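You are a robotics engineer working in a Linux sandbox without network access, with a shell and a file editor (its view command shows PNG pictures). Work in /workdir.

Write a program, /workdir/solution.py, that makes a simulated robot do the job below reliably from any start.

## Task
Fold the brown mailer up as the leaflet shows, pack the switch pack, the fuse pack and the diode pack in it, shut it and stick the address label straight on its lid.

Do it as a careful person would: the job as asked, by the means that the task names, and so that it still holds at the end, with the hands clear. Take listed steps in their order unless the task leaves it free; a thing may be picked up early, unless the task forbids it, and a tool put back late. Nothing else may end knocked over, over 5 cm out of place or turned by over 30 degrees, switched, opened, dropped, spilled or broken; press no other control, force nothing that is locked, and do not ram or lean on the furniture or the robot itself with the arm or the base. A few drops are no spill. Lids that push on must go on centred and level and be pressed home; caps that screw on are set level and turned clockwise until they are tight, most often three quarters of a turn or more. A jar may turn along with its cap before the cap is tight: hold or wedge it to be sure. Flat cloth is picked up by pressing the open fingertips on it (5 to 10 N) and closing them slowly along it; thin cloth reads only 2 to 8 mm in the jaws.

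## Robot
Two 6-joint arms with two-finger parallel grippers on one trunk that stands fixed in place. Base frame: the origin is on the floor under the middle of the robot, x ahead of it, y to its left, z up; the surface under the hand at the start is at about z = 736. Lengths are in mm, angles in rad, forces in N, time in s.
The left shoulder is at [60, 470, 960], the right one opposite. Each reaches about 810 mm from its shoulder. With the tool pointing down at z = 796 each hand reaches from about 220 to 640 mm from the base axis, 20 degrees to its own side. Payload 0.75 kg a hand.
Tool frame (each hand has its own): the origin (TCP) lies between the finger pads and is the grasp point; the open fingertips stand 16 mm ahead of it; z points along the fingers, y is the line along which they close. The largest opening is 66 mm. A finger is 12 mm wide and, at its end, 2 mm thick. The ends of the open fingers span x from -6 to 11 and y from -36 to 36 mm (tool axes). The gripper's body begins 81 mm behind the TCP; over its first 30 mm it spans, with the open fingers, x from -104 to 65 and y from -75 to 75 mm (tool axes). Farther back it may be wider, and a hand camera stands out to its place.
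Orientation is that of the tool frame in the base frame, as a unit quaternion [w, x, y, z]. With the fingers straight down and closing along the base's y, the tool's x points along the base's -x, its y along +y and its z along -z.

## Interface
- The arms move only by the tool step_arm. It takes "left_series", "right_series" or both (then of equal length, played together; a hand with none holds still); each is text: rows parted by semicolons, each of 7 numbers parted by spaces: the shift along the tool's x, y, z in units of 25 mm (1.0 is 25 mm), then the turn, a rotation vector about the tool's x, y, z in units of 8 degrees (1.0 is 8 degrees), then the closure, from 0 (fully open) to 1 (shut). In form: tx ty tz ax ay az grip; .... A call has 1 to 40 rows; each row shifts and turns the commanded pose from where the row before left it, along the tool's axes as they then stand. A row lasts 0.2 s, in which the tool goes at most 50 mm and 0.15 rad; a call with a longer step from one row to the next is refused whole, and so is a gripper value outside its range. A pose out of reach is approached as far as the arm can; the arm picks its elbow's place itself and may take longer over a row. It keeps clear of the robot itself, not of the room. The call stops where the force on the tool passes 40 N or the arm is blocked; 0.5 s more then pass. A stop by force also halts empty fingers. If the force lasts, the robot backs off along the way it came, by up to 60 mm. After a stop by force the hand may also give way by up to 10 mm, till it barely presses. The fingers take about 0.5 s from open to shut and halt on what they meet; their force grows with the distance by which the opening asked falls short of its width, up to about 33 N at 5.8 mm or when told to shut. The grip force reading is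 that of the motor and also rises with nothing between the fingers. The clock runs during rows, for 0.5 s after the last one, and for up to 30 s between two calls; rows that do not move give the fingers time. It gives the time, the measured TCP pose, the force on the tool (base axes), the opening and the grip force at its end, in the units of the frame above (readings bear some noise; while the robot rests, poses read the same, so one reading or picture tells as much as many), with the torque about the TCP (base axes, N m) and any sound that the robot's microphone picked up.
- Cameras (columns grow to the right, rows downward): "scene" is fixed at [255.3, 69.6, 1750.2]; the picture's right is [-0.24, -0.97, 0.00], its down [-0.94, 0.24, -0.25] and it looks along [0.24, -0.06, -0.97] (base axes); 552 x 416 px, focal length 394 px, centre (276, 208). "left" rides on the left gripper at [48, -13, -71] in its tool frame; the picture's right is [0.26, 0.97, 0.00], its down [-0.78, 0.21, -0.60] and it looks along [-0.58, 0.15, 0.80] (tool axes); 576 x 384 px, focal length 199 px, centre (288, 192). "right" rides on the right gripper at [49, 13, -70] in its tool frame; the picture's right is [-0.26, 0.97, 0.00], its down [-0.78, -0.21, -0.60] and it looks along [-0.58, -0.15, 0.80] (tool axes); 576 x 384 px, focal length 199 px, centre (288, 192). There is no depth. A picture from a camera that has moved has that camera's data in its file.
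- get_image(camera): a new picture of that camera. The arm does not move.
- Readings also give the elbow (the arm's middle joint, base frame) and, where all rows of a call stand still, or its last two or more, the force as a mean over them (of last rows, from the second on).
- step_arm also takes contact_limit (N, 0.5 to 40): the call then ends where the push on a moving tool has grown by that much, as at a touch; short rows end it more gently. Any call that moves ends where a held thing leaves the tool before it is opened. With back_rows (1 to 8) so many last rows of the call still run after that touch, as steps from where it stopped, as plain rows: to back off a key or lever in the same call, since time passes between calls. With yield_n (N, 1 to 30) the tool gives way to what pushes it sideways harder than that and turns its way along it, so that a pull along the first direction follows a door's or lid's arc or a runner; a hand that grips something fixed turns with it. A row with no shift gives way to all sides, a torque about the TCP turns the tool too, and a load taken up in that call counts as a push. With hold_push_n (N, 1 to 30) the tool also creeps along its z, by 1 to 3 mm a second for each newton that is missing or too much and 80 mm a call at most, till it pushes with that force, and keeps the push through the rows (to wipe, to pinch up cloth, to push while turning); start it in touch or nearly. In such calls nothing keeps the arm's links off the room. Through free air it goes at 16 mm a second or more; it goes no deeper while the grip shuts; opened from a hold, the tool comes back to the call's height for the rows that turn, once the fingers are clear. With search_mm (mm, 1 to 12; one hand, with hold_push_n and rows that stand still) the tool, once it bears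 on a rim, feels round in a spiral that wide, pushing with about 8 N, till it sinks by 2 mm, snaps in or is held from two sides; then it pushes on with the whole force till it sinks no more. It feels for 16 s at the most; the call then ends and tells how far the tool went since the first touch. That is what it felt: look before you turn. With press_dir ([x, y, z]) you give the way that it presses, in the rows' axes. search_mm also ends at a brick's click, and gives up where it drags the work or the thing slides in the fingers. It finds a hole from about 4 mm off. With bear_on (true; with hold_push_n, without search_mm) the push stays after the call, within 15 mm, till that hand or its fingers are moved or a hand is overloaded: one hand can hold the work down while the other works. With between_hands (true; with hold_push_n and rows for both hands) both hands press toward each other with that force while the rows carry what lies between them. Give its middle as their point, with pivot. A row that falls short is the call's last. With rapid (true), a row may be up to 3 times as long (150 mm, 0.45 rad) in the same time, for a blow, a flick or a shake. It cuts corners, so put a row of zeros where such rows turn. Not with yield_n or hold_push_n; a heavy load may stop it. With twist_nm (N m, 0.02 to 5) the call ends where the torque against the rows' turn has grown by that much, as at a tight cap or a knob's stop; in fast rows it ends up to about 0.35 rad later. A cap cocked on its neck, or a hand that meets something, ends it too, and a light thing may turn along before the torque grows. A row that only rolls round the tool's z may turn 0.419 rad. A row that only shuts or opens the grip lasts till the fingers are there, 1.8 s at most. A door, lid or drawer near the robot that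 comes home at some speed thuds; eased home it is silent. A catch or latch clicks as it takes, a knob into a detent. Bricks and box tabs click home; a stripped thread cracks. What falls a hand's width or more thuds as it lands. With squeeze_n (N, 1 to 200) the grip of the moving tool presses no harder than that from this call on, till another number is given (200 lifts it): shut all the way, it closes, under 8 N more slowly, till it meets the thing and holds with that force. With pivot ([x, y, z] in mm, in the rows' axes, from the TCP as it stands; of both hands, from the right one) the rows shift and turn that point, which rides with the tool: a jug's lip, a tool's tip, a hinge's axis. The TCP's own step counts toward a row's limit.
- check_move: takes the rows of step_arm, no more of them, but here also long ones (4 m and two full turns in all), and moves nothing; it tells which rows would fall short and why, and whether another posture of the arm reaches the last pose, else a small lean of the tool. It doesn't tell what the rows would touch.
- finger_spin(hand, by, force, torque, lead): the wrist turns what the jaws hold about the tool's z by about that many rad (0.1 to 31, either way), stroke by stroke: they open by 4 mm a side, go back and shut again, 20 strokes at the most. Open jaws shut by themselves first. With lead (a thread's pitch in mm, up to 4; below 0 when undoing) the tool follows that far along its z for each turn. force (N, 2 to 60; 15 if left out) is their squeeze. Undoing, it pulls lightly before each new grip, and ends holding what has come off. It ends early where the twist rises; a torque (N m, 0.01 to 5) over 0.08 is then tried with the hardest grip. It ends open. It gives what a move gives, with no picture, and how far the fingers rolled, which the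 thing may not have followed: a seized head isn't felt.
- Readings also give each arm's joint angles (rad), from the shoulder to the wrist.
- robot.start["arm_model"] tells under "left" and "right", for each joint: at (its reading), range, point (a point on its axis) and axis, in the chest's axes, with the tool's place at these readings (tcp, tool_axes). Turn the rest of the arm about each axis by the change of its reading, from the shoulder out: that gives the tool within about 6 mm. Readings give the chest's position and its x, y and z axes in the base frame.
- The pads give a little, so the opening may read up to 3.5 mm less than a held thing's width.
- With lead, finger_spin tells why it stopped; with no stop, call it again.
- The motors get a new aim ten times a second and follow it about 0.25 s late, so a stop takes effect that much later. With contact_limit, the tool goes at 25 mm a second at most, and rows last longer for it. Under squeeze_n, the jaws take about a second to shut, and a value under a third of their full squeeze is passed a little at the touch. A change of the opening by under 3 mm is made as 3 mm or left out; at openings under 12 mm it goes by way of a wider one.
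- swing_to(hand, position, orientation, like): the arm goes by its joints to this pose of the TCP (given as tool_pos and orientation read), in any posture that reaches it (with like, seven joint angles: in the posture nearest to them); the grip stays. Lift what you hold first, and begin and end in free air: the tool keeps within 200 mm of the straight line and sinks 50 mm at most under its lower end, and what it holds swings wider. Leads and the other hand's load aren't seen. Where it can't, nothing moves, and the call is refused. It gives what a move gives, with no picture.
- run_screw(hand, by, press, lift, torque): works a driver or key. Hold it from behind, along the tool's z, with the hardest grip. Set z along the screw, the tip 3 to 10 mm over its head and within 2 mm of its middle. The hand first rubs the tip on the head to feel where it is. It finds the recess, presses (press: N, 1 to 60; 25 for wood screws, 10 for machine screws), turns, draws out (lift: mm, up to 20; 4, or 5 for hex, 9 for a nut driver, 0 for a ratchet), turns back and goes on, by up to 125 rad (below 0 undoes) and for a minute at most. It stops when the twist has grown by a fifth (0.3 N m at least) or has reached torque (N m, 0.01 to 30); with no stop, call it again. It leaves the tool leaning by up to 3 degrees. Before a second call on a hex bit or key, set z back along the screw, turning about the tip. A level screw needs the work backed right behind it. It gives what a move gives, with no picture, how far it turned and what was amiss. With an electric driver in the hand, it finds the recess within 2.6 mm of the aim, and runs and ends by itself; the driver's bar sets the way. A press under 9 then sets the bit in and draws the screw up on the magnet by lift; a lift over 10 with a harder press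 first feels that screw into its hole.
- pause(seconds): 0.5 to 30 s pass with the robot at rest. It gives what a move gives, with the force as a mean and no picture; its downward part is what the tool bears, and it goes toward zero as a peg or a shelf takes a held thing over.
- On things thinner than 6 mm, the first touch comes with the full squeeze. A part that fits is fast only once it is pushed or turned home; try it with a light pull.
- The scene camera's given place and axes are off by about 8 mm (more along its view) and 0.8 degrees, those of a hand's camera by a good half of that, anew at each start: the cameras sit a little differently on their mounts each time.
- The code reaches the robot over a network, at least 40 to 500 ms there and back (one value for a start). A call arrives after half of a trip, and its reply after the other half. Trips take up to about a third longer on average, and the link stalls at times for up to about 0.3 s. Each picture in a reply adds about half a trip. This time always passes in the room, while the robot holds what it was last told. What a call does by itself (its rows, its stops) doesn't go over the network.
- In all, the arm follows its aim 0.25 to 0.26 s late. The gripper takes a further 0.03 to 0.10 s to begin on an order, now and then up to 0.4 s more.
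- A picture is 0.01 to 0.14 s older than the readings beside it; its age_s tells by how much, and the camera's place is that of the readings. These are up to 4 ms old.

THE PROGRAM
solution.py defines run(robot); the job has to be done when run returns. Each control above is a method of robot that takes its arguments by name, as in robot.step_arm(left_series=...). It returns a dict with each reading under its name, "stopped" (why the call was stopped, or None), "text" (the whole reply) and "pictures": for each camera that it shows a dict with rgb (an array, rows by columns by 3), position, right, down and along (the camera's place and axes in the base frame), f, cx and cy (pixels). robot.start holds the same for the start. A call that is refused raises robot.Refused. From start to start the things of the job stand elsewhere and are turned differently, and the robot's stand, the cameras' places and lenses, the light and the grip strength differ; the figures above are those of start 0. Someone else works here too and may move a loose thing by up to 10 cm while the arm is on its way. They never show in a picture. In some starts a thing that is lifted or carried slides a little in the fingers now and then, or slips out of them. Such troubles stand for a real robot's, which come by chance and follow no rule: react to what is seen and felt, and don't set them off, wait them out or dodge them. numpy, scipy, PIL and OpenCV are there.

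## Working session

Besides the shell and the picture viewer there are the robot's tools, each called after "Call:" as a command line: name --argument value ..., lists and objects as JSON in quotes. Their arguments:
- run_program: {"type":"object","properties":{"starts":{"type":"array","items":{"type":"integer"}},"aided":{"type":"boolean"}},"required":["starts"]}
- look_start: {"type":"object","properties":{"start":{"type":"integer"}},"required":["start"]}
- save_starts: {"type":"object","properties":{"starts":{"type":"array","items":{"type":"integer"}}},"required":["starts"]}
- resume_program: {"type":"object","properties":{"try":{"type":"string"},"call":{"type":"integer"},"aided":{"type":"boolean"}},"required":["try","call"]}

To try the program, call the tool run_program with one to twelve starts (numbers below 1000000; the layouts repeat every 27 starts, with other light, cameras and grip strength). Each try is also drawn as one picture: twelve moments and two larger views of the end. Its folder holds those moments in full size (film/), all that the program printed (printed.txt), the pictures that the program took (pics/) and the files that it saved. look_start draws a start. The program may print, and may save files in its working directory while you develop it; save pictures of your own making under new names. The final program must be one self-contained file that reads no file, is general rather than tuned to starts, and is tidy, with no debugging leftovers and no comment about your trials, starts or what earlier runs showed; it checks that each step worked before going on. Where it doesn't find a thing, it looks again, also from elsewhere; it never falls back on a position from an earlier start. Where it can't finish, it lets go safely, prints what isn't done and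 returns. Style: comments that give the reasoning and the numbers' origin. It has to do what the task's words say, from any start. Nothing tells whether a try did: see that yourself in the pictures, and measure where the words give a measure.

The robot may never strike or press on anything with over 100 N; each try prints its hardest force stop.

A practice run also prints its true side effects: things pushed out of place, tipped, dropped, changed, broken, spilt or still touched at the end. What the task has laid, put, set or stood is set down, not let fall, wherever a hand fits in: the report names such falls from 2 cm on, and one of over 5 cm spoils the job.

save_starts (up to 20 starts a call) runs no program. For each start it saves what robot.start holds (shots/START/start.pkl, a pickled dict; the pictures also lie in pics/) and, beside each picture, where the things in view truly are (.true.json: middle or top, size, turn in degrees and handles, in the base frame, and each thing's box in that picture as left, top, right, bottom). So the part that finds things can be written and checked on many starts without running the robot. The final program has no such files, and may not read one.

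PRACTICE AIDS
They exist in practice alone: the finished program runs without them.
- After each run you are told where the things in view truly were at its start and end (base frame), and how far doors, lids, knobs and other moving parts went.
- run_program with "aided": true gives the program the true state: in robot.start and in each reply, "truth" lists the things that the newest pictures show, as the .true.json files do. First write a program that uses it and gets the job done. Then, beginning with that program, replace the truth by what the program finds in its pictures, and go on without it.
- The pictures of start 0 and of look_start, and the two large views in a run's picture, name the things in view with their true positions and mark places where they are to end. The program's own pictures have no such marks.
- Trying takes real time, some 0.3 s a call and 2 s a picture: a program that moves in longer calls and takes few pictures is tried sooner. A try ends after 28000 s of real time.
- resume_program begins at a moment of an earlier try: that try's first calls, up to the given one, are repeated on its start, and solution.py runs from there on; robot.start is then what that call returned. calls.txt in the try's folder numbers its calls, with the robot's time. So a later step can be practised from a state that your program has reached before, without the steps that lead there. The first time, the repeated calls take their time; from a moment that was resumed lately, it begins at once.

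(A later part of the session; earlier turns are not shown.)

```bash
cd /workdir && cat src/55_strokes.py
```

```text
# ---------------------------------------------------------------------------
# Strokes: what a hand does, told in the mailer's frame
# ---------------------------------------------------------------------------
# A stroke can be made in many ways, with the hand leaning this way or that.
# All of them are worked out together, so that the arms can take their pick.

DOWN = turn(Y, 180)
BOTH = (1, -1)
ALL_ROUND = np.arange(0, 360, 15)
UPPER_ROLLS = (90, 135, 180, 225, 270)
TIPPING = 28.0  # lifting the front wall by that much leaves room for a fingertip under the sides

# axes: the tool's orientation.  spot: where it touches, on the flat blank.  finger: the
# one that touches (+-1, along the tool's y).  follow: the share of a panel's turn that the tool makes too.
Ways = namedtuple('Ways', 'axes spot finger follow cost')
# A pose on a stroke, for each way.  shape is how the mailer is bent by then;
# the hand has to be clear of all its panels but those named in touching.
Key = namedtuple('Key', 'tool gap shape touching speed push wait', defaults=((), 60.0, NO_PUSH, 0.0))


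def leaning(azimuth, elevation, roll):
    """The orientation that has the wrist in this direction from the tip.  At roll 180
    the big camera is uppermost; at 90 the finger +1 is, at 270 the finger -1."""
    return turn(Z, azimuth) @ turn(Y, 90 - np.asarray(elevation)) @ DOWN @ turn(Z, -np.asarray(roll))


def all_ways(spots, azimuths, elevations, rolls, fingers=(1,), follows=(0,)):
    spot, azimuth, elevation, roll, finger, follow = map(np.array, zip(*itertools.product(
        spots, azimuths, elevations, rolls, fingers, follows)))
    return Ways(leaning(azimuth, elevation, roll), spot.astype(float), finger, follow, np.zeros(len(spot)))


def some(ways, index):
    return Ways(*(values[index] for values in ways))


def fingertip(finger, gap):
    return TIP + np.multiply.outer(finger, Y) * gap / 2


def touching(axes, finger, gap, point, toward):
    """The tool pose in which the fingertip's corner that leads in this direction is at the point."""
    lead = np.clip(8 * rotate(inverse(axes), toward), -1, 1)
    return placed(axes, fingertip(finger, gap) + lead * (np.ptp(TIP_X) / 2, 0 if gap else 1.5, 0), point)


def backed_off(key, back=30.0, up=12.0):
    return key._replace(tool=shift(up * Z) @ key.tool @ shift(-back * Z), speed=100.0, push=NO_PUSH, wait=0.0)


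class Stroke:
    """The ways in which keys_for(shape, ways) leaves the hand clear of table and mailer.
    The first two keys are free of the card; the third touches it or takes hold.
    Each of the variants gives other angles that some hinges may take meanwhile.
    toll(arm, ways, stations) gives further costs, by station and way."""

    def __init__(self, shape, ways, keys_for, variants=(), picking=False, toll=None):
        self.keys_for, self.picking, self.toll = keys_for, picking, toll
        keys = keys_for(shape, ways)
        room, alive = np.full((2, len(ways.cost)), np.inf), np.arange(len(ways.cost))
        varied = [key._replace(shape=key.shape.bent(angles)) for key in keys[2:] for angles in variants]
        for key in keys[len(keys) // 2:] + keys[:len(keys) // 2] + varied:
            hand = hand_balls(key.gap)
            balls = moved_balls(key.tool[alive], hand)
            gaps = np.minimum(key.shape.distance(balls[..., :3], [n for n in NAMES if n not in key.touching]) - hand[:, 3],
                              1.5 * (balls[..., 2] - hand[:, 3]))
            # The farther from the tips, the less sure is a ball's place relative to the card.
            # The first key is reached at speed and before a close look.
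            shares = (gaps - 10) / 6 if key is keys[0] else (gaps + 1) / (np.minimum(0.17 * (TIP_Z - hand[:, 2]), 20) + 1)
            room[:, alive] = np.minimum(room[:, alive], [part.min(1) for part in np.split(shares, [20], 1)])
            alive = alive[room[:, alive].min(0) > 0.3]
        # A finger that brushes the card does less harm than the hand's body.
        self.ways = some(ways._replace(cost=ways.cost + [2, 5] @ np.maximum([[1.0], [1.25]] - room, 0) ** 2), alive)
        self.keys = [key._replace(tool=key.tool[alive]) for key in keys]

    def keeping(self, index):
        """A copy with only these ways."""
        kept = copy.copy(self)
        kept.ways, kept.keys = some(self.ways, index), [key._replace(tool=key.tool[index]) for key in self.keys]
        return kept

    def thinned(self, count):
        """A copy with no more than that many ways, cheap ones by preference."""
        return self.keeping(np.argsort(self.ways.cost + np.random.default_rng(0).uniform(0, 3, len(self.ways.cost)))[:count])

    def single(self, index, shape):
        """The keys of one way, for the mailer's shape as it is known now."""
        return [key._replace(tool=key.tool[0]) for key in self.keys_for(shape, some(self.ways, [index]))]


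def pressing(shape, spots, variants=(), push=-18 * Z, elevations=(43, 54, 68)):
    """The shut fingertips come down on one of these spots (in the mailer's frame)."""
    def keys_for(shape, ways):
        on = Key(touching(ways.axes, 1, 0, ways.spot, -Z), 0, shape, speed=12, push=push, wait=0.2)
        return [backed_off(on, 20, 25), backed_off(on, 0, 6), on]

    return Stroke(shape, all_ways(spots, ALL_ROUND[::2], elevations, UPPER_ROLLS), keys_for, variants)


def bearing_down(shape, name, force):
    """The shut fingers lie across the hinge at the top of this panel and press it down."""
    def keys_for(shape, ways):
        tool = touching(ways.axes, 1, 0, apply(shape.frame[name], ways.spot) + (MID + 10 * FINGER_TAPER) * Z, -Z) @ shift(10 * Z)
        on = Key(tool, 0, shape, speed=12, push=-force * Z, wait=1.0)
        return [backed_off(on, 20, 25), backed_off(on, 0, 7), on._replace(push=on.push / 2), on, backed_off(on, 0, 7), backed_off(on, 20, 25)]

    azimuths = heading(PANELS[name].outward) + np.arange(-45, 46, 15)
    return Stroke(shape, all_ways(spots_on(name, 0, (-15, 0, 15), MID), azimuths, (14, 22, 30), UPPER_ROLLS), keys_for)


def rocking(shape, name, spots, goal, force):
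    """The shut fingertips press a panel down, at one of these spots of the blank, until the goal is reached."""
    def keys_for(shape, ways):
        arc = [Key(touching(ways.axes, 1, 0, apply(bent.frame[name], ways.spot), -Z), 0, bent, speed=40)
               for bent in on_the_way(shape, [goal])]
        home = arc[-1]._replace(push=-force * Z, wait=1.5)
        return [backed_off(arc[0], 30, 25), backed_off(arc[0], 0, 10), *arc, home, backed_off(home, 0, 8), backed_off(home, 30, 25)]

    return Stroke(shape, all_ways(spots, ALL_ROUND[::2], (43, 54, 68, 80), UPPER_ROLLS), keys_for)


def flap_length(name):
    panel = PANELS[name]
    return ((panel.outline - panel.hinge[:2]) @ panel.outward[:2]).max()


def spots_on(name, out, along, z=0.0):
    """Points of the blank that far out from a panel's hinge and along it; z = 0 is the underside."""
    panel = PANELS[name]
    return [panel.hinge * LEVEL + o * panel.outward + a * hinge_axis(name) + z * Z
            for o in np.atleast_1d(out) for a in along]


def astride(name, spots, skews, pitches=(0,), finger=-1):
    """Ways in which the hand points at a flat panel's hinge from outside, with a finger toward each face.
    The upper (1) or the lower (-1) finger does the work.  follow is how far the hand is pitched up about the hinge."""
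    outward = PANELS[name].outward
    ways = all_ways(spots, heading(outward) + np.array(skews), [0], (90, 270), follows=pitches)
    return ways._replace(finger=finger * np.sign(ways.axes[:, 2, 1]), cost=3 + 3 * ways.axes[:, :3, 2] @ outward)


def on_the_way(shape, goals, step=18.0):
    """The shapes from this one through each of the goals, no more than a step apart in the sum of their angles."""
    shapes = [shape]
    for goal in goals:
        start = shapes[-1]
        count = int(sum(abs(angle - start.angles[n]) for n, angle in goal.items()) / step) + 1
        shapes += [start.bent({n: start.angles[n] + (angle - start.angles[n]) * k / count for n, angle in goal.items()})
                   for k in range(1, count + 1)]
    return shapes


def raising(shape, name, along, goal, lift, shove, then=()):
    """Raise a flap that lies flat to the goal, at one of these places along its cut edge, which takes the force lift.
    If further goals are given, the finger lets go, slips under the flap and carries it on to them.

    No finger gets under card on a table.  But a steep finger that stands on the table and presses its pad
    against the cut edge carries it up by friction.  The blank yields to that push, and the arm falls back
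    by some mm now and then; so the finger goes on shoving the blank toward the other hand while it rises."""
    outward, axis = PANELS[name].outward, hinge_axis(name)

    def keys_for(shape, ways):
        def key(bent, out, up=0.0, pitch=ways.follow, overlap=0.0, push=NO_PUSH, **more):
            frame = np.eye(4) if bent is shape else bent.frame[name]
            point = apply(frame, ways.spot - overlap * outward) + out * outward + up * Z
            return Key(touching(turn(axis, pitch) @ ways.axes, ways.finger, OPEN, point, -Z), OPEN, bent, (name,),
                       push=rotate(frame, push), **more)

        press, shapes = -shove * outward, on_the_way(shape, [goal], 13)[1:]
        near = key(shape, 5, 6)
        keys = [backed_off(near, 20, 15), near, key(shape, 3.5, push=-4 * Z, speed=12, wait=0.2),
                key(shape, 0, push=press / 4 - 3 * Z, speed=8), key(shape, -2, push=press - 2 * Z, speed=4, wait=0.4)]
        keys += [key(bent, -2 - 8 * k / len(shapes), push=press + lift * Z, speed=25) for k, bent in enumerate(shapes, 1)]
        keys.append(key(shapes[-1], 10, 5))
        if then:
            keys += [key(shape, 12, 8, 48), *(key(shape, out, 2, 48, speed=25) for out in (12, -20))]
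            keys += [key(bent, -6, 0, 48, 16, speed=100) for bent in on_the_way(shape, then, 36)[1:]]
            keys += [keys[-3], keys[-5]]
        return keys + [backed_off(keys[-1], 25, 10)]

    ways = astride(name, spots_on(name, flap_length(name), along, 0.6), (-24, -12, 0, 12, 24), (66, 74, 82))
    return Stroke(shape, ways._replace(cost=6 * ways.cost + (ways.follow < 70)), keys_for)


def under_edge(shape, name, ways, axes, face, gap=OPEN):
    """The tool pose in which a finger bears on a flap's underside with its tip at the way's spot; or, while
    the finger's face (given as a direction toward the tip) leans over the flap, with that face on the flap's edge."""
    panel, frame = PANELS[name], shape.frame[name]
    overlap = flap_length(name) - (ways.spot - panel.hinge) @ panel.outward
    face = rotate(inverse(frame), face)
    lean = np.maximum(np.arctan2(-face[:, 2], -face @ panel.outward), 0)[:, None]
    point = ways.spot + overlap[:, None] * ((1 - np.cos(lean)) * panel.outward - np.sin(lean) * Z)
    return touching(axes, ways.finger, gap, apply(frame, point), frame[:3, 2])


def tipped(shape):
    """How the mailer hangs when its front wall is lifted by TIPPING."""
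    angle = np.degrees(np.arcsin(TIPPING / flap_length('bottom')))
    return shape.bent({'bottom': angle, 'front wall': 90 - angle})


def scooping(shape, name, along, hinge, goal, rest):
    """A finger slips under a flap while the mailer is tipped, and bends the hinge to the goal and back to rest."""
    outward, axis = PANELS[name].outward, hinge_axis(name)

    def keys_for(shape, ways):
        def key(angle, **more):
            bent, pitch = shape.bent({hinge: angle}), turn(axis, 36 + ways.follow * angle)
            return Key(under_edge(bent, name, ways, pitch @ ways.axes, rotate(pitch, -outward)), OPEN, bent, (name, hinge), **more)

        under = Key(touching(key(0).tool, ways.finger, OPEN, ways.spot + 10 * outward + 6 * Z, -Z), OPEN, tipped(shape), (name,), 40)
        near = under._replace(tool=shift(20 * outward) @ under.tool)
        arc = [key(angle) for angle in (*np.linspace(20, goal, 6), (goal + rest) / 2, rest)]
        return [backed_off(near, 20, 15), near, under, *arc, backed_off(arc[-1])]

    spots = spots_on(name, flap_length(name) - 20, along)
    return Stroke(shape, astride(name, spots, range(-36, 37, 12), (0, 0.12, 0.25)), keys_for)


def rolling(shape, names, along, stages):
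    """Take the corner of a flap that is bent to an L between the fingers.  The lower finger slips under its
    foot while the mailer is tipped and sets that upright; then the hand swings over the top and shuts.
    Last it tilts inward, which shears the inner wall down and its tab into the slot.
    A stage gives the hinges' angles, the hand's pitch, how far the finger reaches past the corner, and the opening."""
    foot = names[0]
    outward, axis = PANELS[foot].outward, hinge_axis(foot)
    sandwich = [*names, *(n for n in NAMES if n.endswith('ear'))]

    def keys_for(shape, ways):
        def key(angles, pitch, depth, gap, **more):
            bent = shape.bent(dict(zip(names, angles)))
            point = apply(bent.frame[foot], ways.spot - depth * (outward + max(-cosd(pitch), 0) * Z))
            return Key(placed(turn(axis, pitch) @ ways.axes, fingertip(ways.finger, gap), point), gap, bent, sandwich, **more)

        arc = [key(*stage, speed=60 if stage[1] < 90 else 14) for stage in stages]
        # The hand comes in level and nearly shut, so that the upper finger meets the flap low down and stays outside it.
        near = key(stages[0][0], 44, 0, 18)
        near = near._replace(tool=shift(60 * outward) @ near.tool, shape=shape)
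        if arc[0].shape.angles[foot] == 0:
            # Tipping lifts a flat side most near the front.
            near, arc[0] = (k._replace(tool=shift(7 * Z - (ways.spot + 22) * Y) @ k.tool, shape=tipped(k.shape)) for k in (near, arc[0]))
        angles, _, depth, gap = stages[-1]
        if sum(angles) < 270:
            return [backed_off(near, 15, 10), near, *arc, backed_off(arc[-1], 45, 0)]
        shut, tilted = (key(angles, pitch, depth, gap, speed=14, wait=1.0)._replace(gap=0.0) for pitch in (87, 100))
        off = arc[-1]._replace(gap=30.0, speed=60)
        return [backed_off(near, 15, 10), near, *arc, shut, *2 * [tilted, tilted._replace(gap=30.0, wait=0.6)], off, backed_off(off, 85, 0)]

    return Stroke(shape, astride(foot, spots_on(foot, flap_length(foot), along), range(-36, 37, 4)), keys_for)


def doubling(shape, name, ways, goals, dwell):
    """Fold a flap over toward its parent, from the side of the fold: one finger pushes it round through these goals,
    the other stays just behind the parent.  follow is how far the hand turns."""
    base = PANELS[name].parent

    def keys_for(shape, ways):
        def key(bent):
            left = goals[-1][name] - bent.angles[name]
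            frame = bent.frame[base] @ turn(hinge_axis(name), -np.clip(0.6 * left - 6, 0, ways.follow))
            axes, across = frame @ ways.axes, frame[:, :3, 2]
            height = apply(inverse(bent.frame[base]) @ bent.frame[name], ways.spot[0])[2]
            gap = np.clip(height / (across[0] @ bent.frame[base][:3, 2]), 0, OPEN)
            return Key(under_edge(bent, name, ways, axes, axes[:, :3, 2] - FINGER_TAPER * across, gap), gap, bent, (name, base), 30)

        arc = [key(bent) for bent in on_the_way(shape, goals, 24)]
        near = backed_off(arc[0], 8, 0)
        # The finger that pushed gives way to the flap; the other stays.
        off = arc[-1]._replace(tool=arc[-1].tool @ shift(np.outer(ways.finger, Y) * (OPEN - arc[-1].gap) / 3 - 8 * Z), gap=OPEN)
        return [backed_off(near), near, *arc[:-1], arc[-1]._replace(wait=dwell), off, backed_off(off, 65, 0)._replace(speed=50)]

    return Stroke(shape, ways, keys_for)


def shutting(shape, stages):
    """Take the corner of lid and tuck flap between the fingertips and lead both through these pairs of angles.
    Then the front finger swings clear, and the other presses the lid home."""
    def keys_for(shape, ways):
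        def key(lid, tuck, pitch, gap, inset, **more):
            bent = shape.bent({'lid': lid, 'tuck': tuck})
            tool = placed(turn(X, -pitch) @ ways.axes, fingertip(ways.finger, gap), ways.spot - inset * Y)
            return Key(bent.frame['lid'] @ tool, gap, bent, ('lid', 'tuck'), **{'speed': 35, **more})

        # Either tip bears this far from the corner, as long as the hand opens wide enough.
        insets = [min(40, 29 / cosd(tuck / 2)) for _, tuck in stages]
        arc = [key(lid, tuck, 90 - tuck / 2, 2 * inset * cosd(tuck / 2) + CARD * sind(tuck / 2), inset)
               for (lid, tuck), inset in zip(stages, insets)]
        home = [key(stages[-1][0] + 3, 104, 58, OPEN, 36), key(79, 98, 70, OPEN, 30), key(90, 90, 80, OPEN, 26)]
        near = backed_off(arc[0], 8, 0)
        return [backed_off(near), near, *arc, *home, home[-1]._replace(push=-14 * Z, wait=2.0), backed_off(home[-1], 60)]

    return Stroke(shape, astride('tuck', spots_on('tuck', 0, (-30, 0, 30)), range(-40, 41, 10)), keys_for)


def sweeping(shape, name, ways, hinge, goal, dwell, rest, rubbing, haste=1.0, slide_to=np.inf, force=0.0, heel=0.0, variants=()):
    """The shut fingers push a panel's underside until the hinge is bent to the goal, dwell, and ease off to rest.
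    Meanwhile the hand tips about the mailer's x, haste times faster than the panel, and its tips slide on the panel
    until they are slide_to from its hinge.  They bear with their very end, or with their flank as far back as heel."""
    def keys_for(shape, ways):
        now, panel = shape.angles[hinge], PANELS[name]
        slide = np.outer(np.minimum(slide_to - (ways.spot - panel.hinge) @ panel.outward, 0), panel.outward)

        def key(angle, off=0.0, out=True):
            bent, share = shape.bent({hinge: angle}), (angle - now) / (goal - now)
            frame = bent.frame[name]
            axes = turn(X, ways.follow * min(haste * share, 1)) @ ways.axes
            point = apply(frame, ways.spot + (min(1.5 * share, 1) if out else 1) * slide - (off + FINGER_TAPER * heel) * Z)
            return Key(touching(axes, 1, 0, point, frame[:3, 2]) @ shift(heel * Z), 0, bent, rubbing,
                       push=force * share * (not off) * frame[:3, 2])

        arc = [key(angle) for angle in np.linspace(now, goal, 9)[1:]]
        home = [key(angle, out=False) for angle in np.linspace(goal, rest, 4)[1:-1]] + [key(rest, 6, False)]
        return [backed_off(key(now, 20), 40), key(now, 6), *arc[:-1], arc[-1]._replace(wait=dwell), *home, backed_off(home[-1])]

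    return Stroke(shape, ways, keys_for, variants)


def pinching(shape, name, spots, goals=(), dwell=0.0, rubbing=(), push=NO_PUSH, upright=()):
    """Take a flap by its faces, lead it through these goals, dwelling at the last but one, and let go.
    No second hand is needed: the table takes the hinge's moment under the rest of the blank."""
    def keys_for(shape, ways):
        def key(bent, gap=0.0, **more):
            return Key(bent.frame[name] @ placed(ways.axes, TIP, ways.spot), gap, bent, (name, *rubbing), **more)

        # The hand cannot lie flatter than 38 degrees; a lower flap is scooped up by the closing fingers.
        lack = max(38 - shape.slope(name), 0)
        held = shape.bent({name: shape.angles[name] + lack})
        keys = [key(held, min(32 + 1.6 * lack, OPEN))._replace(shape=shape, touching=()),
                key(held.bent(upright), speed=30, wait=1.0, push=push)]
        for goal in goals:
            if goal is goals[-1]:
                keys[-1] = keys[-1]._replace(wait=keys[-1].wait + dwell)
            keys += map(key, on_the_way(keys[-1].shape, [goal])[1:])
        keys.append(key(keys[-1].shape, 36 if goals else keys[0].gap, wait=0.6))
        return [backed_off(keys[0], 40, 5), *keys, backed_off(keys[-1], 40, 5)]

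    return Stroke(shape, astride(name, spots, np.arange(-50, 51, 12.5)), keys_for)


def handles(shape):
    """The pinches by which the mailer can be towed."""
    grips = {'front wall': spots_on('front wall', 42, (-55, -28, 28, 55), MID)}
    for side in SIDES:
        if shape.locked(side):
            grips[f'{side} outer wall'] = spots_on(f'{side} outer wall', 45, (-25, 0, 25), 4.8)
        elif shape.slope(f'{side} outer wall') < 10:
            grips[f'{side} inner wall'] = spots_on(f'{side} inner wall', 42, (-28, 0, 28), MID)
    # Friction in its hinge leaves the front wall the more upright, the more it was held so.
    upright = {'front wall': 88} if shape.angles['front wall'] > 60 else {}
    return [pinching(shape, name, spots, upright=upright) for name, spots in grips.items() if shape.slope(name) > 16]
```

```bash
cd /workdir && python3 - <<'EOF'
exec(open('dev/ed.py').read())
sub('50',"""        bare = self.large(morph((sample(bare, pixels) > 0.5) & ~plate, cv2.MORPH_OPEN, 2))
        hull = cv2.convexHull(self.places[bare][:, :2].astype(np.float32))""","""        bare = morph((sample(bare, pixels) > 0.5) & ~plate, cv2.MORPH_OPEN, 2)
        hull = cv2.convexHull(self.places[self.large(bare)][:, :2].astype(np.float32))""")
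EOF
python3 build.py dev/aid.py dev/x_job.py; python3 build.py
cat > dev/why3.py <<'EOF'
"""why3.py run/state: the next step at this saved state: by yaw: roomy / reachable / room for task / worker / holder / both / both and reachable"""
from t_pick import *
b=bench(sys.argv[1]); r,arms=b.room,b.rig.arms; r.nudging=True
if len(sys.argv)>2: exec(sys.argv[2])
step=b.steps_left()[0]; t=step.task(b.shape); print(step.name,ps(b.mailer.pose),astr(b.mailer.angles),[len(k.ways.cost) for k in t.strokes],'handles',[len(k.ways.cost) for k in handles(b.shape)])
St=Stations(r,arms,b.mailer); yaws=wrap(yaw_of(St.poses)+1)
for yaw in range(-180,180,20):
    i=np.flatnonzero((yaws>=yaw)&(yaws<yaw+20)); i=i[r.crowding(b.mailer,St.poses[i])<1]
    if not len(i): continue
    o=f'{yaw}:{len(i)}/{np.isfinite(St.effort[i]).sum()}'
    i=i[has_room(r,t,St.poses[i],ROOMY)]
    if len(i):
        A=np.array([[least_costs(r,a,k,St.poses[i]) for k in t.strokes] for a in arms]); ok=(A[:,0]+A[::-1,1:].sum(1)).min(0)<99
        o+=f'/{len(i)} w%d,%d'%tuple(np.isfinite(A[:,0]).sum(1))+(' h%d,%d'%tuple(np.isfinite(A[:,1]).sum(1)) if len(t.strokes)>1 else '')+f' ={ok.sum()}/{np.isfinite(St.effort[i[ok]]).sum()}'
    print(o)
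EOF
cd dev; python3 why3.py 106_start36/state_428;  python3 why3.py 106_start30/state_155; python3 why3.py 106_start30/state_155 "r.layers['things']=(r.distances((r.layers['things'][0]==0)&(abs(r.places[...,1])>100)),r.layers['things'][1])"
```

```text
roll the right side in (399.0,-146.7)/-84.3 tip2 F80 B71 RBe94 RFe81 Ro35 Rt73 Rw108 [0, 21] handles [44]
-180:76/76/74 w0,0 h0,0 =0/0
-160:97/97/97 w0,0 h0,0 =0/0
-140:182/182/180 w0,0 h1,0 =0/0
-120:332/332/301 w0,0 h83,3 =0/0
-100:466/452/460 w0,0 h289,29 =0/0
-80:415/409/412 w0,0 h354,46 =0/0
-60:343/343/336 w0,0 h171,73 =0/0
-40:269/269/247 w0,0 h22,53 =0/0
-20:258/258/240 w0,0 h4,22 =0/0
0:269/269/245 w0,0 h5,29 =0/0
20:250/250/229 w0,0 h0,56 =0/0
40:289/289/266 w0,0 h0,38 =0/0
60:350/350/338 w0,0 h0,72 =0/0
80:453/453/444 w0,0 h0,268 =0/0
100:385/385/383 w0,0 h0,357 =0/0
120:270/270/268 w0,0 h0,233 =0/0
140:134/134/132 w0,0 h0,53 =0/0
160:98/98/96 w0,0 h0,0 =0/0
fold the front wall (360.5,-241.3)/59.5 tip36 F5 B36 [50] handles [50]
-160:2/0/1 w0,0 =0/0
-120:50/0/21 w0,0 =0/0
-100:61/0/47 w0,0 =0/0
-80:39/0/13 w0,0 =0/0
-60:14/0/2 w0,2 =2/0
-40:6/0/5 w0,5 =5/0
-20:7/0/1 w0,0 =0/0
0:2/0
20:6/2
40:43/42/8 w0,0 =0/0
60:123/100/10 w0,0 =0/0
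80:155/124/15 w0,0 =0/0
100:124/64/24 w0,0 =0/0
120:85/0/9 w0,0 =0/0
140:16/0/5 w0,0 =0/0
160:2/0
fold the front wall (360.5,-241.3)/59.5 tip36 F5 B36 [50] handles [50]
-160:2/0/1 w0,0 =0/0
-120:50/0/21 w0,0 =0/0
-100:61/0/61 w0,0 =0/0
-80:40/0/31 w0,0 =0/0
-60:20/0/11 w0,10 =10/0
-40:7/0/7 w0,6 =6/0
-20:7/0/1 w0,0 =0/0
0:2/0
20:19/19/6 w0,6 =6/6
40:110/110/33 w0,12 =12/12
60:284/284/20 w0,0 =0/0
80:471/471/16 w0,0 =0/0
100:420/420/24 w0,0 =0/0
120:253/253/11 w0,0 =0/0
140:56/56/15 w1,0 =1/1
160:6/6/2 w0,0 =0/0
```

```bash
cd /workdir && python3 - <<'EOF'
import json,glob
for s in (3,):
    f=glob.glob(f'/workdir/shots/{s}/pics/*scene*.true.json')
    for t in json.load(open(f[0]))['things']:
        if 'brown mailer ' not in t['name']: print(s,str(t)[:250])
EOF
cat src/45_shape.py; grep ' look ' runs/106_start36/log.txt | awk '$1>=236 && $1<=440' | cut -c1-150
```

```text
3 {'name': 'brown mailer', 'centre': [373.0, -90.0, 737.0], 'size': [166.0, 103.0, 3.0], 'yaw': 127.0, 'tilt': 0, 'foot_top_z': [735.0, 738.0], 'box': [333, 229, 375, 283]}
3 {'name': 'switch pack', 'centre': [294.0, 248.0, 743.0], 'size': [56.0, 40.0, 16.0], 'yaw': -71.0, 'tilt': 0, 'foot_top_z': [735.0, 751.0], 'box': [188, 153, 219, 181]}
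3 {'name': 'fuse pack', 'centre': [308.0, 144.0, 743.0], 'size': [52.0, 32.0, 16.0], 'yaw': -93.0, 'tilt': 0, 'foot_top_z': [735.0, 751.0], 'box': [227, 182, 252, 209]}
3 {'name': 'diode pack', 'centre': [429.0, 169.0, 743.0], 'size': [58.0, 36.0, 16.0], 'yaw': 143.0, 'tilt': 0, 'foot_top_z': [735.0, 751.0], 'box': [259, 142, 286, 162]}
3 {'name': 'address label', 'centre': [493.0, 155.0, 811.0], 'size': [70.0, 46.0, 0.0], 'yaw': -92.0, 'tilt': 0, 'foot_top_z': [810.0, 811.0], 'box': [279, 109, 317, 145]}
3 {'name': 'label feeder', 'centre': [553.0, 153.0, 773.0], 'size': [120.0, 118.0, 75.0], 'yaw': -92.0, 'tilt': 0, 'foot_top_z': [735.0, 810.0], 'box': [283, 75, 357, 154]}
def fit_mailer(views, mailer, hinges=(), reaches=(8, 5, 3, 2)):
    """Refine where the mailer lies, and the angles of these hinges, from its outline in the views.
    Each camera may give a little, by what calibration leaves."""
    own = 3 + len(hinges)
    sigma = np.r_[0.1, 20, 20, np.full(len(hinges), 0.02), np.tile(np.repeat([0.003, 0.8], 3), len(views))]
    drift = np.zeros(len(sigma))
    for reach in reaches:
        rows, offsets = [], []
        for k, view in enumerate(views):
            edges, offset = outline_offsets(view, mailer, reach)
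            row = np.zeros((len(offset), len(sigma)))
            row[:, :3] = edge_wrenches(edges, mailer.pose)[:, 2:5]
            for column, name in enumerate(hinges, 3):
                lever = edge_wrenches(edges, mailer.frame[name] @ shift(PANELS[name].hinge))[:, :3] @ hinge_axis(name)
                row[:, column] = lever * np.isin(NAMES, carried_by(name))[edges.panel]
            row[:, own + 6 * k:own + 6 * k + 6] = -edge_wrenches(edges, view.pose)
            rows.append(row)
            offsets.append(offset)
        step, _ = robust_step(np.concatenate(rows), np.concatenate(offsets), reach / 5, np.diag(sigma ** -2), drift)
        drift += step
        mailer = mailer.at(mailer.pose @ nudge(np.r_[0, 0, step[:3], 0]))
        mailer = mailer.bent({name: mailer.angles[name] + by for name, by in zip(hinges, np.degrees(step[3:]))})
        for view, twist in zip(views, step[own:].reshape(-1, 6)):
            view.pose = view.pose @ nudge(twist)
    return mailer


def likeness(views, mailer):
    """How well the views bear this shape out, as a log-likelihood ratio.  A cut edge or a fold
    in sight speaks for it if the picture has an edge along it, also between card and card,
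    and against it if not.  Where there is neither card nor table, something hides the mailer."""
    sharp = np.array([*mailer.angles.values(), 90])[EDGE_HINGE] > 30
    frames = mailer.frames[EDGE_PANEL[sharp]]
    points, out = apply(frames, EDGE_POINT[sharp]), rotate(frames, EDGE_NORMAL[sharp])
    onward, total = points + np.cross(frames[:, :3, 2], out), 0.0
    for view in views:
        pixels = view.project(points)
        shown = (mailer.cast(view.eye, points - out)[1] > -3) & (abs(pixels - view.centre) < view.centre - 3).all(1)
        pixels = pixels[shown]
        u, v = unit(view.project(onward[shown]) - pixels).T
        here, *beside = sample(view.features, pixels + np.multiply.outer([0, 4, -4], np.c_[v, -u]))
        (card, table), (rr, rd, dd) = sum(beside).T[:2], here.T[2:]
        along = np.maximum(rr * u * u + 2 * rd * u * v + dd * v * v, 1e-8)
        across = np.maximum(rr + dd - along, 1e-8)
        # A slope of 3 % a pixel is as common on true edges within the card as off them; on its outline, 5 %.
        strength = np.where(card > 1.5, np.clip(across / 0.03 ** 2, 0.03, 5), np.clip(across / 0.05 ** 2, 0.03, 1.5))
        evidence = 0.9 * np.log(strength) + 0.4 * np.log(np.clip(across / along / 4, 0.12, 6))
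        evidence = np.where(card > 0.5, evidence, np.minimum(evidence, 0) * (table > 0.5))
        # Edges that coincide in the picture count once.
        _, cell, crowd = np.unique(pixels // 4 @ [1, 1000], return_inverse=True, return_counts=True)
        total += (evidence / crowd[cell]).sum()
    return total


# The ways in which the shape is varied: one hinge turns, alone or with the next one turning so that its panel keeps its slope.
BENDS = [{name: 1} for name in NAMES if not name.endswith('inner wall')]
BENDS += [{'bottom': 1, 'back wall': 1}, {'back wall': 1, 'lid': -1}, {'lid': 1, 'tuck': -1}]
BENDS += [{f'{side} outer wall': 1, f'{side} wall top': -1} for side in SIDES]
BENDS.sort(key=lambda bend: NAMES.index(next(iter(bend))))
# The likeness that it takes to believe that a hinge has moved far although no hand was meant to move it.
SURPRISE = 70.0
ANY_ANGLE = 190


def varied(mailer, bend, by):
    """The mailer bent by this angle, or None if it could not rest so."""
    angles = {name: angle + by * bend.get(name, 0) for name, angle in mailer.angles.items()}
    # A side's top is too narrow to be seen by itself.  Of its two creases the outer one gives first.
    for _, top, inner in map(side_panels, SIDES):
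        both = angles[top] + angles[inner]
        angles[top], angles[inner] = min(both, 90), max(both - 90, 0)
    if all(-8 < angle < 112 for angle in angles.values()) and -1 < angles['bottom'] < min(angles['back wall'] + 3, 70):
        return mailer.bent(angles)
    return None


def read_hinges(views, mailer, worked, others=(), doubt=0):
    """Try the hinges that were worked on over their whole range, and the others within the doubt of where they are."""
    for bend in BENDS:
        if set(bend) <= {*worked, *others}:
            reach, price = (ANY_ANGLE, 0.1) if next(iter(bend)) in worked else (doubt, 1.0)
            trials = [(by, varied(mailer, bend, by) if by else mailer) for by in np.arange(-reach, reach + 1, 2.5)]
            slack = 4 if creased(mailer, bend) else 0.1
            mailer = max((likeness(views, trial) - price * min(SURPRISE, by ** 2 / slack), by, trial)
                         for by, trial in trials if trial)[2]
    return mailer


def creased(mailer, names):
    """Those of the hinges that are not simply flat.  Once it is raised, the lid bends under its weight."""
    return [name for name in names if mailer.angles[name] > 8 or (name == 'lid' and mailer.angles['back wall'] > 60)]


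def read_mailer(views, guesses, worked=(), others=(), doubt=0):
    """Where the mailer is and what shape it has, starting from each guess.  Also gives its likeness.
    The first view is the scene camera's.  The views are left with the poses that fit best."""
    cameras = [view.pose for view in views]

    def fitted(mailer):
        for view, camera in zip(views, cameras):
            view.pose = camera
        return fit_mailer(views, mailer, creased(mailer, [*worked, *others]))

    def best(mailers):
        return fitted(max(map(fitted, mailers), key=partial(likeness, views)))

    def located(mailer):
        # The silhouette can mislead where an arm hides much of it, so the old place is tried as well.
        _, found = search(views[0], mailer, 130, yaw_of(mailer.pose) + np.arange(-45, 46, 3))
        return best(fit_mailer([copy.copy(views[0])], start, (), (5, 3, 2)) for start in (mailer, found))

    mailer = best(read_hinges(views, located(guess), worked) for guess in guesses)
    mailer = fitted(read_hinges(views, mailer, worked, others, doubt))
    return mailer, likeness(views, mailer)
236 443s look 2 fit531 (400.1,-202.6)/30.5 tip32 F78 B34 lid-2 | 
239 453s look 1 fit232 (400.7,-202.8)/30.4 tip32 F78 B34 lid-2 | 
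248 469s look 2 fit648 (401.2,-203.7)/30.4 F77 B33 lid-2 | 
251 480s look 1 fit339 (400.6,-201.8)/30.4 F77 B33 lid-2 | 
257 492s look 1 fit66 (340.6,-156.2)/-0.5 F77 B33 lid-2 | 
261 501s look 2 fit391 (339.3,-159.9)/-0.4 F77 B33 lid-2 | 
267 508s look 1 fit228 (339.1,-160.6)/-0.5 F77 B33 lid-2 | 
281 553s look 2 fit389 (337.0,-171.9)/4.1 F80 B78 | Rw+26
284 570s look 1 fit331 (336.9,-171.4)/4.0 F80 B78 | Rw+26
290 584s look 1 fit176 (382.2,-162.2)/-89.8 F80 B78 | Rw+26
294 594s look 2 fit363 (380.9,-161.7)/-89.7 F80 B78 | Rw+26
307 609s look 1 fit136 (379.6,-162.9)/-89.4 F91 B78 | Rw+26
324 645s look 2 fit505 (383.7,-163.3)/-88.3 F81 B72 RBe67 | Rw+26
326 654s look 0 fit176 (386.4,-162.4)/-88.3 F81 B72 RBe67 | Rw+26
331 664s look 2 fit476 (383.8,-163.1)/-88.4 tip2 F79 B74 RBe67 Rw98 | Rw+123
335 671s look 2 fit482 (383.9,-162.9)/-88.3 tip2 F79 B74 RBe67 Rw98 | Rw+123
345 684s look 1 fit221 (386.6,-160.3)/-88.8 tip2 F91 B74 RBe67 Rw98 | Rw+123
356 712s look 2 fit486 (385.1,-160.0)/-88.6 tip2 F79 B72 RBe87 Rw103 | Rw+128
360 719s look 2 fit505 (385.3,-161.3)/-88.6 tip2 F79 B72 RBe87 Rw103 | Rw+128
370 731s look 1 fit323 (384.7,-160.8)/-88.6 tip2 F85 B72 RBe87 Rw103 | Rw+128
383 754s look 2 fit357 (388.4,-160.8)/-88.1 tip2 F80 B72 RBe93 Rt51 Rw103 | Rw+129
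387 763s look 2 fit522 (388.2,-161.1)/-88.1 tip2 F80 B72 RBe93 Rt51 Rw103 | Rw+129
394 772s look 1 fit352 (388.4,-161.5)/-88.1 tip2 F91 B72 RBe93 Rt51 Rw103 | Rw+129
405 795s look 2 fit462 (395.6,-151.0)/-86.6 tip2 F79 B73 RBe92 RFe79 Rt50 Rw110 | Rw+136
410 810s look 2 fit426 (396.0,-152.2)/-86.6 tip2 F79 B73 RBe92 RFe79 Rt50 Rw110 | Rw+136
416 817s look 1 fit251 (394.3,-148.7)/-87.2 tip2 F86 B73 RBe92 RFe79 Rt50 Rw110 | Rw+136
428 838s look 2 fit347 (399.0,-146.7)/-84.3 tip2 F80 B71 RBe94 RFe81 Ro35 Rt73 Rw108 | Rw+134
430 852s look 0 fit231 (398.1,-145.6)/-84.1 tip2 F80 B71 RBe94 RFe81 Ro35 Rt73 Rw108 | Rw+134
435 862s look 2 fit761 (399.8,-145.7)/-84.0 F81 B69 RBe90 RFe79 Ro34 Rt74 Rw110 | Rw+136
437 875s look 0 fit216 (401.5,-145.2)/-84.1 F81 B69 RBe90 RFe79 Ro34 Rt74 Rw110 | Rw+136
```

```bash
cd /workdir/dev && python3 - <<'EOF'
import sys; sys.path[:0]=['/workdir']
from solution import *
from lp import entries
E=entries('106_start36')
for n in range(250,282):
    e=E[n]; m,A=e['true']
    print(n,e['call'],e.get('camera') or '',f"{e['time']:.0f}",astr(A) if e['call']=='get_image' else '', np.round(e['left_tool_pos']) if 'left_tool_pos' in e else '',np.round(e['right_tool_pos']) if 'left_tool_pos' in e else '')
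EOF
grep -e engage -e tow ../runs/106_start36/log.txt | awk '$1>=236 && $1<=300'; ls ../runs/106_start36/pics | grep png | awk -F_ '$1>=255 && $1<=300' | tr '\n' ' '
```

```text
239 453s engage R@[-140,0,3] az60 el54 r225 f0
255 492s tow R@[-28,-94,2] az-90 el0 r90 f0(340.0,-160.0)/0.0
261 501s engage L@[25,250,0] az90 el15 r180 f20 R@[140,-25,3] az-30 el68 r135 f0
288 584s tow R@[55,-94,2] az-90 el0 r90 f0(380.0,-160.0)/-90.0
294 594s engage R@[118,69,0] az-0 el40 r240 f25 L@[-45,-94,2] az-115 el0 r90 f0
255_scene.png 258_scene.png 259_left.png 260_right.png 262_scene.png 263_right.png 270_scene.png 271_left.png 272_right.png 274_scene.png 275_right.png 280_scene.png 281_right.png 283_scene.png 284_left.png 285_right.png 290_scene.png 291_left.png Traceback (most recent call last):
  File "<stdin>", line 7, in <module>
KeyError: 'time'
```

```bash
cd /workdir/dev && python3 - <<'EOF'
import sys; sys.path[:0]=['/workdir']
from solution import *
from lp import entries
E=entries('106_start36')
for n in range(250,282):
    e=E[n]; m,A=e['true']
    print(n,e['call'],e.get('camera') or '',astr(A), *[np.round(e[k]) for k in ('left_tool_pos','right_tool_pos') if k in e])
EOF
sed -n 255,283p ../runs/106_start36/calls.txt | cut -c1-100 | grep -i image
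```

```text
250 get_image scene F78 B32
251 get_image right F78 B32
252 step_arm  F78 B32 [ 327.  468. 1026.] [ 415. -278.  841.]
253 step_arm  F78 B32 [ 327.  468. 1026.] [ 411. -271.  799.]
254 step_arm  F87 B32 [ 327.  468. 1026.] [ 314. -215.  800.]
255 step_arm  F81 B32 [ 327.  468. 1026.] [ 315. -215.  844.]
256 get_image scene F81 B32
257 get_image right F81 B32
258 step_arm  F81 B32 [376. 132. 859.] [ 487. -182.  803.]
259 get_image scene F81 B32
260 get_image left F81 B32
261 get_image right F81 B32
262 step_arm  F81 B32 [376. 132. 859.] [ 484. -186.  804.]
263 step_arm  F81 B32 [376. 132. 859.] [ 477. -181.  765.]
264 step_arm  F81 B32 [376. 132. 859.] [ 477. -180.  760.]
265 step_arm  F81 B32 [376. 132. 859.] [ 477. -180.  760.]
266 get_image scene F81 B32
267 get_image left F81 B32
268 step_arm  F81 B32 [374. 128. 858.] [ 477. -180.  760.]
269 step_arm  F81 B32 [375.  83. 849.] [ 477. -180.  760.]
270 step_arm  F81 B32 [373.  37. 882.] [ 477. -180.  760.]
271 step_arm  F81 B32 [373.  37. 884.] [ 477. -180.  760.]
272 step_arm  F81 B136 lid-3 RBe-3 Rw-48 [ 372. -174.  828.] [ 477. -181.  760.]
273 step_arm  F81 B136 lid-3 RBe-3 Rw-48 [ 372. -174.  828.] [ 477. -181.  760.]
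274 step_arm  F81 B136 lid-3 RBe-3 Rw-48 [ 372. -174.  828.] [ 477. -181.  760.]
275 step_arm  F81 B79 Rw-26 [372. -48. 878.] [ 477. -181.  760.]
276 step_arm  F81 B79 Rw-26 [372. -48. 878.] [ 484. -184.  805.]
277 step_arm  F81 B79 Rw-26 [372. -48. 878.] [ 395. -168.  945.]
278 step_arm  F81 B79 Rw-26 [325.  56. 989.] [ 395. -168.  945.]
279 get_image scene F81 B79 Rw-26
280 get_image right F81 B79 Rw-26
281 get_image left F81 B79 Rw-26
256 492.6 s get_image
257 492.8 s get_image
259 501.2 s get_image
260 501.5 s get_image
261 501.7 s get_image
266 508.1 s get_image
267 508.3 s get_image
279 553.3 s get_image
280 553.6 s get_image
281 553.8 s get_image
283 570.4 s get_image
```

```bash
cd /workdir && for d in runs/10[3-6]*; do grep -B12 'FOLD [0-9]* back wall' $d/log.txt | grep -e engage -e 'back wall' | tail -2 | cut -d' ' -f4- | tr '\n' ' ' | sed 's/back wall.*>/>/'; echo; done | grep . ; cat src/20_mailer.py | sed -n 1,75p; cat src/30_kinematics.py | sed -n 45,92p
```

```text
R@[58,250,0] az105 el15 r90 f20 L@[140,-25,3] az-0 el54 r135 f0 185 > B83 
L@[25,250,0] az105 el15 r90 f20 R@[140,-25,3] az-60 el43 r135 f0 146 > B80 
191 >  
R@[58,250,0] az75 el15 r90 f20 L@[140,-25,3] az-30 el54 r225 f0 121 > B81 
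L@[25,250,0] az105 el15 r270 f20 R@[140,-25,3] az-30 el43 r135 f0 244 > B81 
R@[-25,250,0] az60 el15 r90 f20 L@[-140,-25,3] az-120 el54 r225 f0 209 > B82 
236 >  
L@[58,250,0] az105 el15 r180 f20 R@[140,-25,3] az-30 el54 r135 f0 262 > B82 
L@[25,250,0] az105 el15 r180 f20 R@[140,-25,3] az-30 el43 r135 f0 232 > B81 
L@[25,250,0] az90 el15 r180 f20 R@[140,-25,3] az-30 el68 r135 f0 248 > B79 Rw-26 
L@[-58,250,0] az90 el15 r270 f20 R@[-140,0,3] az-150 el54 r135 f0 165 > B82 
R@[58,250,0] az105 el15 r90 f20 L@[140,0,3] az-0 el54 r225 f0 177 > F81 B81 
L@[25,250,0] az105 el15 r180 f20 R@[140,-25,3] az-30 el54 r135 f0 237 > B81 
L@[25,250,0] az90 el15 r180 f20 R@[140,-25,3] az-30 el54 r135 f0 330 > B81 
R@[25,250,0] az105 el15 r90 f20 L@[140,-25,3] az-60 el43 r135 f0 366 > B82 
R@[58,250,0] az105 el15 r135 f20 L@[140,-25,3] az-0 el54 r225 f0 197 > B81 
# ---------------------------------------------------------------------------
# The mailer
# ---------------------------------------------------------------------------
# Its frame lies on the table under the middle of the bottom, with x along the
# long side and y toward the lid.  The outlines are the die-cut shape of the
# flat blank in that frame.  Hinges lie halfway up the card, and their angles
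# count from flat (0) toward the finished box (90).

CARD = 3.0
MID = CARD / 2
BOX_HEIGHT = 65.0
SIDES, ENDS = {'right': 1, 'left': -1}, {'back': 1, 'front': -1}


def opposite(side):
    return 'left' if side == 'right' else 'right'


def side_panels(side):
    return [f'{side} {part}' for part in ('outer wall', 'wall top', 'inner wall')]


def held_by(side):
    """The hinges that stand square once this side is home."""
    return [*side_panels(side), *(f'{side} {end} ear' for end in ENDS), 'back wall', 'front wall']


Panel = namedtuple('Panel', 'parent hinge outward outline')


def mirrored(half):
    return half + [(-x, y) for x, y in half[::-1] if x]


def die_cut():
    panels = {}

    def add(name, parent, hinge, outward, outline, flip=(1, 1)):
        outline = np.array(outline, float) * flip
        if cv2.contourArea(outline.astype(np.float32), True) < 0:
            outline = outline[::-1]
        panels[name] = Panel(parent, np.r_[np.multiply(hinge, flip), MID],
                             np.r_[np.multiply(outward, flip), 0.0], outline)

    # The bottom's angle is how far the mailer is tipped up about its back edge.
    add('bottom', None, (0, 51.5), (0, -1), mirrored([(83.2, -51.5), (83.2, 51.5)]))
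    add('front wall', 'bottom', (0, -51.5), (0, -1),
        mirrored([(0, -103.3), (7.5, -106.2), (11.3, -114.3), (80, -114.3), (80, -51.5)]))
    add('back wall', 'bottom', (0, 51.5), (0, 1), mirrored([(80, 51.5), (80, 114.5)]))
    add('lid', 'back wall', (0, 114.5), (0, 1), mirrored([(72.3, 114.5), (72.3, 213.8)]))
    add('tuck', 'lid', (0, 213.8), (0, 1),
        mirrored([(67.5, 213.8), (67.5, 251), (64.9, 261), (57.5, 268.3), (47.5, 271)]))
    for side, sx in SIDES.items():
        for end, sy in ENDS.items():
            add(f'{side} {end} ear', f'{end} wall', (80, 83), (1, 0),
                [(80, 54.8), (124.5, 54.8), (127.5, 58), (127.5, 96.5), (102.5, 111.2), (80, 112.5)], (sx, sy))
        add(f'{side} outer wall', 'bottom', (83.2, 0), (1, 0),
            [(83.2, -53), (146.4, -53), (146.4, 53), (83.2, 53)], (sx, 1))
        add(f'{side} wall top', f'{side} outer wall', (146.4, 0), (1, 0),
            [(146.4, -49.5), (153, -49.5), (153, 49.5), (146.4, 49.5)], (sx, 1))
        add(f'{side} inner wall', f'{side} wall top', (153, 0), (1, 0),
            [(153, -49), (215, -46), (215, 46), (153, 49)], (sx, 1))
        add(f'{side} wing', 'lid', (72.3, 163), (1, 0),
            [(72.3, 116.9), (88, 121.3), (98, 127), (112.3, 140.6), (125.9, 159.4), (125.9, 188.9),
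             (72.3, 208.3)], (sx, 1))
    return panels


PANELS = die_cut()
NAMES = list(PANELS)


def hinge_axis(name):
    return np.cross(PANELS[name].outward, Z)

    return np.stack([waist, lift, elbow, np.arctan2(m[..., 1, 2], m[..., 0, 2]),
                     np.arccos(np.clip(m[..., 2, 2], -1, 1)), np.arctan2(m[..., 2, 1], -m[..., 2, 0])], -1)


def joint_margin(q):
    """How far (rad) the nearest joint is from its end.  The wrist bends less toward
    the side of the big camera, which would meet the forearm."""
    camera_side = 2.1 - 0.55 * np.clip(-1.3 * np.cos(q[..., 5]), 0, 1) - q[..., 4]
    return np.minimum(np.minimum(q - JOINT_LOW, JOINT_HIGH - q).min(-1), camera_side)


def trunk_gap(shoulder, tool):
    """The robot keeps the centre line of an arm 222 mm from the base's axis.  This is how much farther it is."""
    wrist = apply(tool, -HAND * Z)
    points = [shoulder + share * (wrist - shoulder) for share in (0.7, 0.85, 1)]
    return norm(np.array(points + [apply(tool, -HAND / 2 * Z), tool[..., :3, 3]]) * LEVEL).min(0) - 222


def hand_balls(gap):
    """Balls (x, y, z, radius in the tool frame) that fill the hand at this opening."""
    balls = []
    for back in (3, 8, 15, 24, 36, 52, 70):  # each finger is a wedge that widens from its tip
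        r = min(1 + 0.21 * back, 14)
        balls += [(x, side * (gap / 2 + 0.95 * r), TIP_Z - back, r) for side in (-1, 1)
                  for x in (TIP_X[0] - 0.4 * back + r, TIP_X[1] + 0.24 * back - r)]
    balls += [(x, y, -90, 15) for x in (-10, 10) for y in (-63, 63)]  # the ends of the fingers' rail
    balls += [(0, y, -95, 24) for y in (-36, 36)]
    balls += [(52, 0, -84, 19), (-80, 0, -112, 32)]  # the two cameras
    balls += [(-4, 0, -112, 38), (0, 0, -158, 36), (0, 0, -HAND, 42)]  # motors and wrist
    return np.array(balls, float)


# The fingers' tips, middles and roots and the hand's body; they suffice for coarse checks.
SPARSE = np.r_[4, 7, 16, 19, 24:39]


def moved_balls(pose, balls):
    centres = balls[:, :3] @ np.swapaxes(pose[..., :3, :3], -1, -2) + pose[..., None, :3, 3]
    return np.concatenate([centres, np.broadcast_to(balls[:, 3:], centres.shape[:-1] + (1,))], -1)


FOREARM_BALLS = np.array([(0, 0, z, 40) for z in (0, 60, 120, 180, 240)], float)


def balls_apart(a, b):
    """The least gap between two sets of balls."""
    gaps = norm(a[..., :, None, :3] - b[..., None, :, :3]) - a[..., :, None, 3] - b[..., None, :, 3]
    return gaps.min((-1, -2))grep: runs/104_start35/log.txt: No such file or directory
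```

```bash
cd /workdir && python3 - <<'EOF'
import json,numpy as np
from scipy import optimize
for f,c,tz in (('runs/106_start30/pics/005_scene.json',[(431,33),(658,125),(584,264),(390,183)],735),):
    j=json.load(open(f)); print({k:j[k] for k in j if k!='rgb'})
    P=np.array(j['position']); R=np.array([j['right'],j['down'],j['along']]).T
    d=[R@np.array([(u/1.3-j['cx'])/j['f'],(v/1.3-j['cy'])/j['f'],1]) for u,v in c]
    at=lambda d,z:P+d*(z-P[2])/d[2]
    BR,BL=at(d[2],tz),at(d[3],tz); w=np.linalg.norm(BR-BL)
    z=optimize.brentq(lambda z:np.linalg.norm(at(d[0],z)-at(d[1],z))-w,tz,tz+500)
    print(BR,BL,w,at(d[0],z)-BL,at(d[1],z)-BR)
EOF
cd dev; python3 rooms.py 0 1 2 3 4 5 6 7 8 9 10 11 12 13 14 15
```

```text
{'position': [-134.2, -123.3, 2024.8], 'right': [0.3496, -0.9369, 0.0], 'down': [-0.8542, -0.3188, -0.4107], 'along': [0.3848, 0.1436, -0.9118], 'f': 571.5, 'cx': 276.0, 'cy': 208.0, 'age_s': 0.12}
[ 573.17849707 -318.76347652  735.        ] [612.60996492  88.44653265 735.        ] 409.1146932416575 [143.23237816 -13.0533154  285.44238288] [129.47746488 -11.48605679 285.44238288]
```

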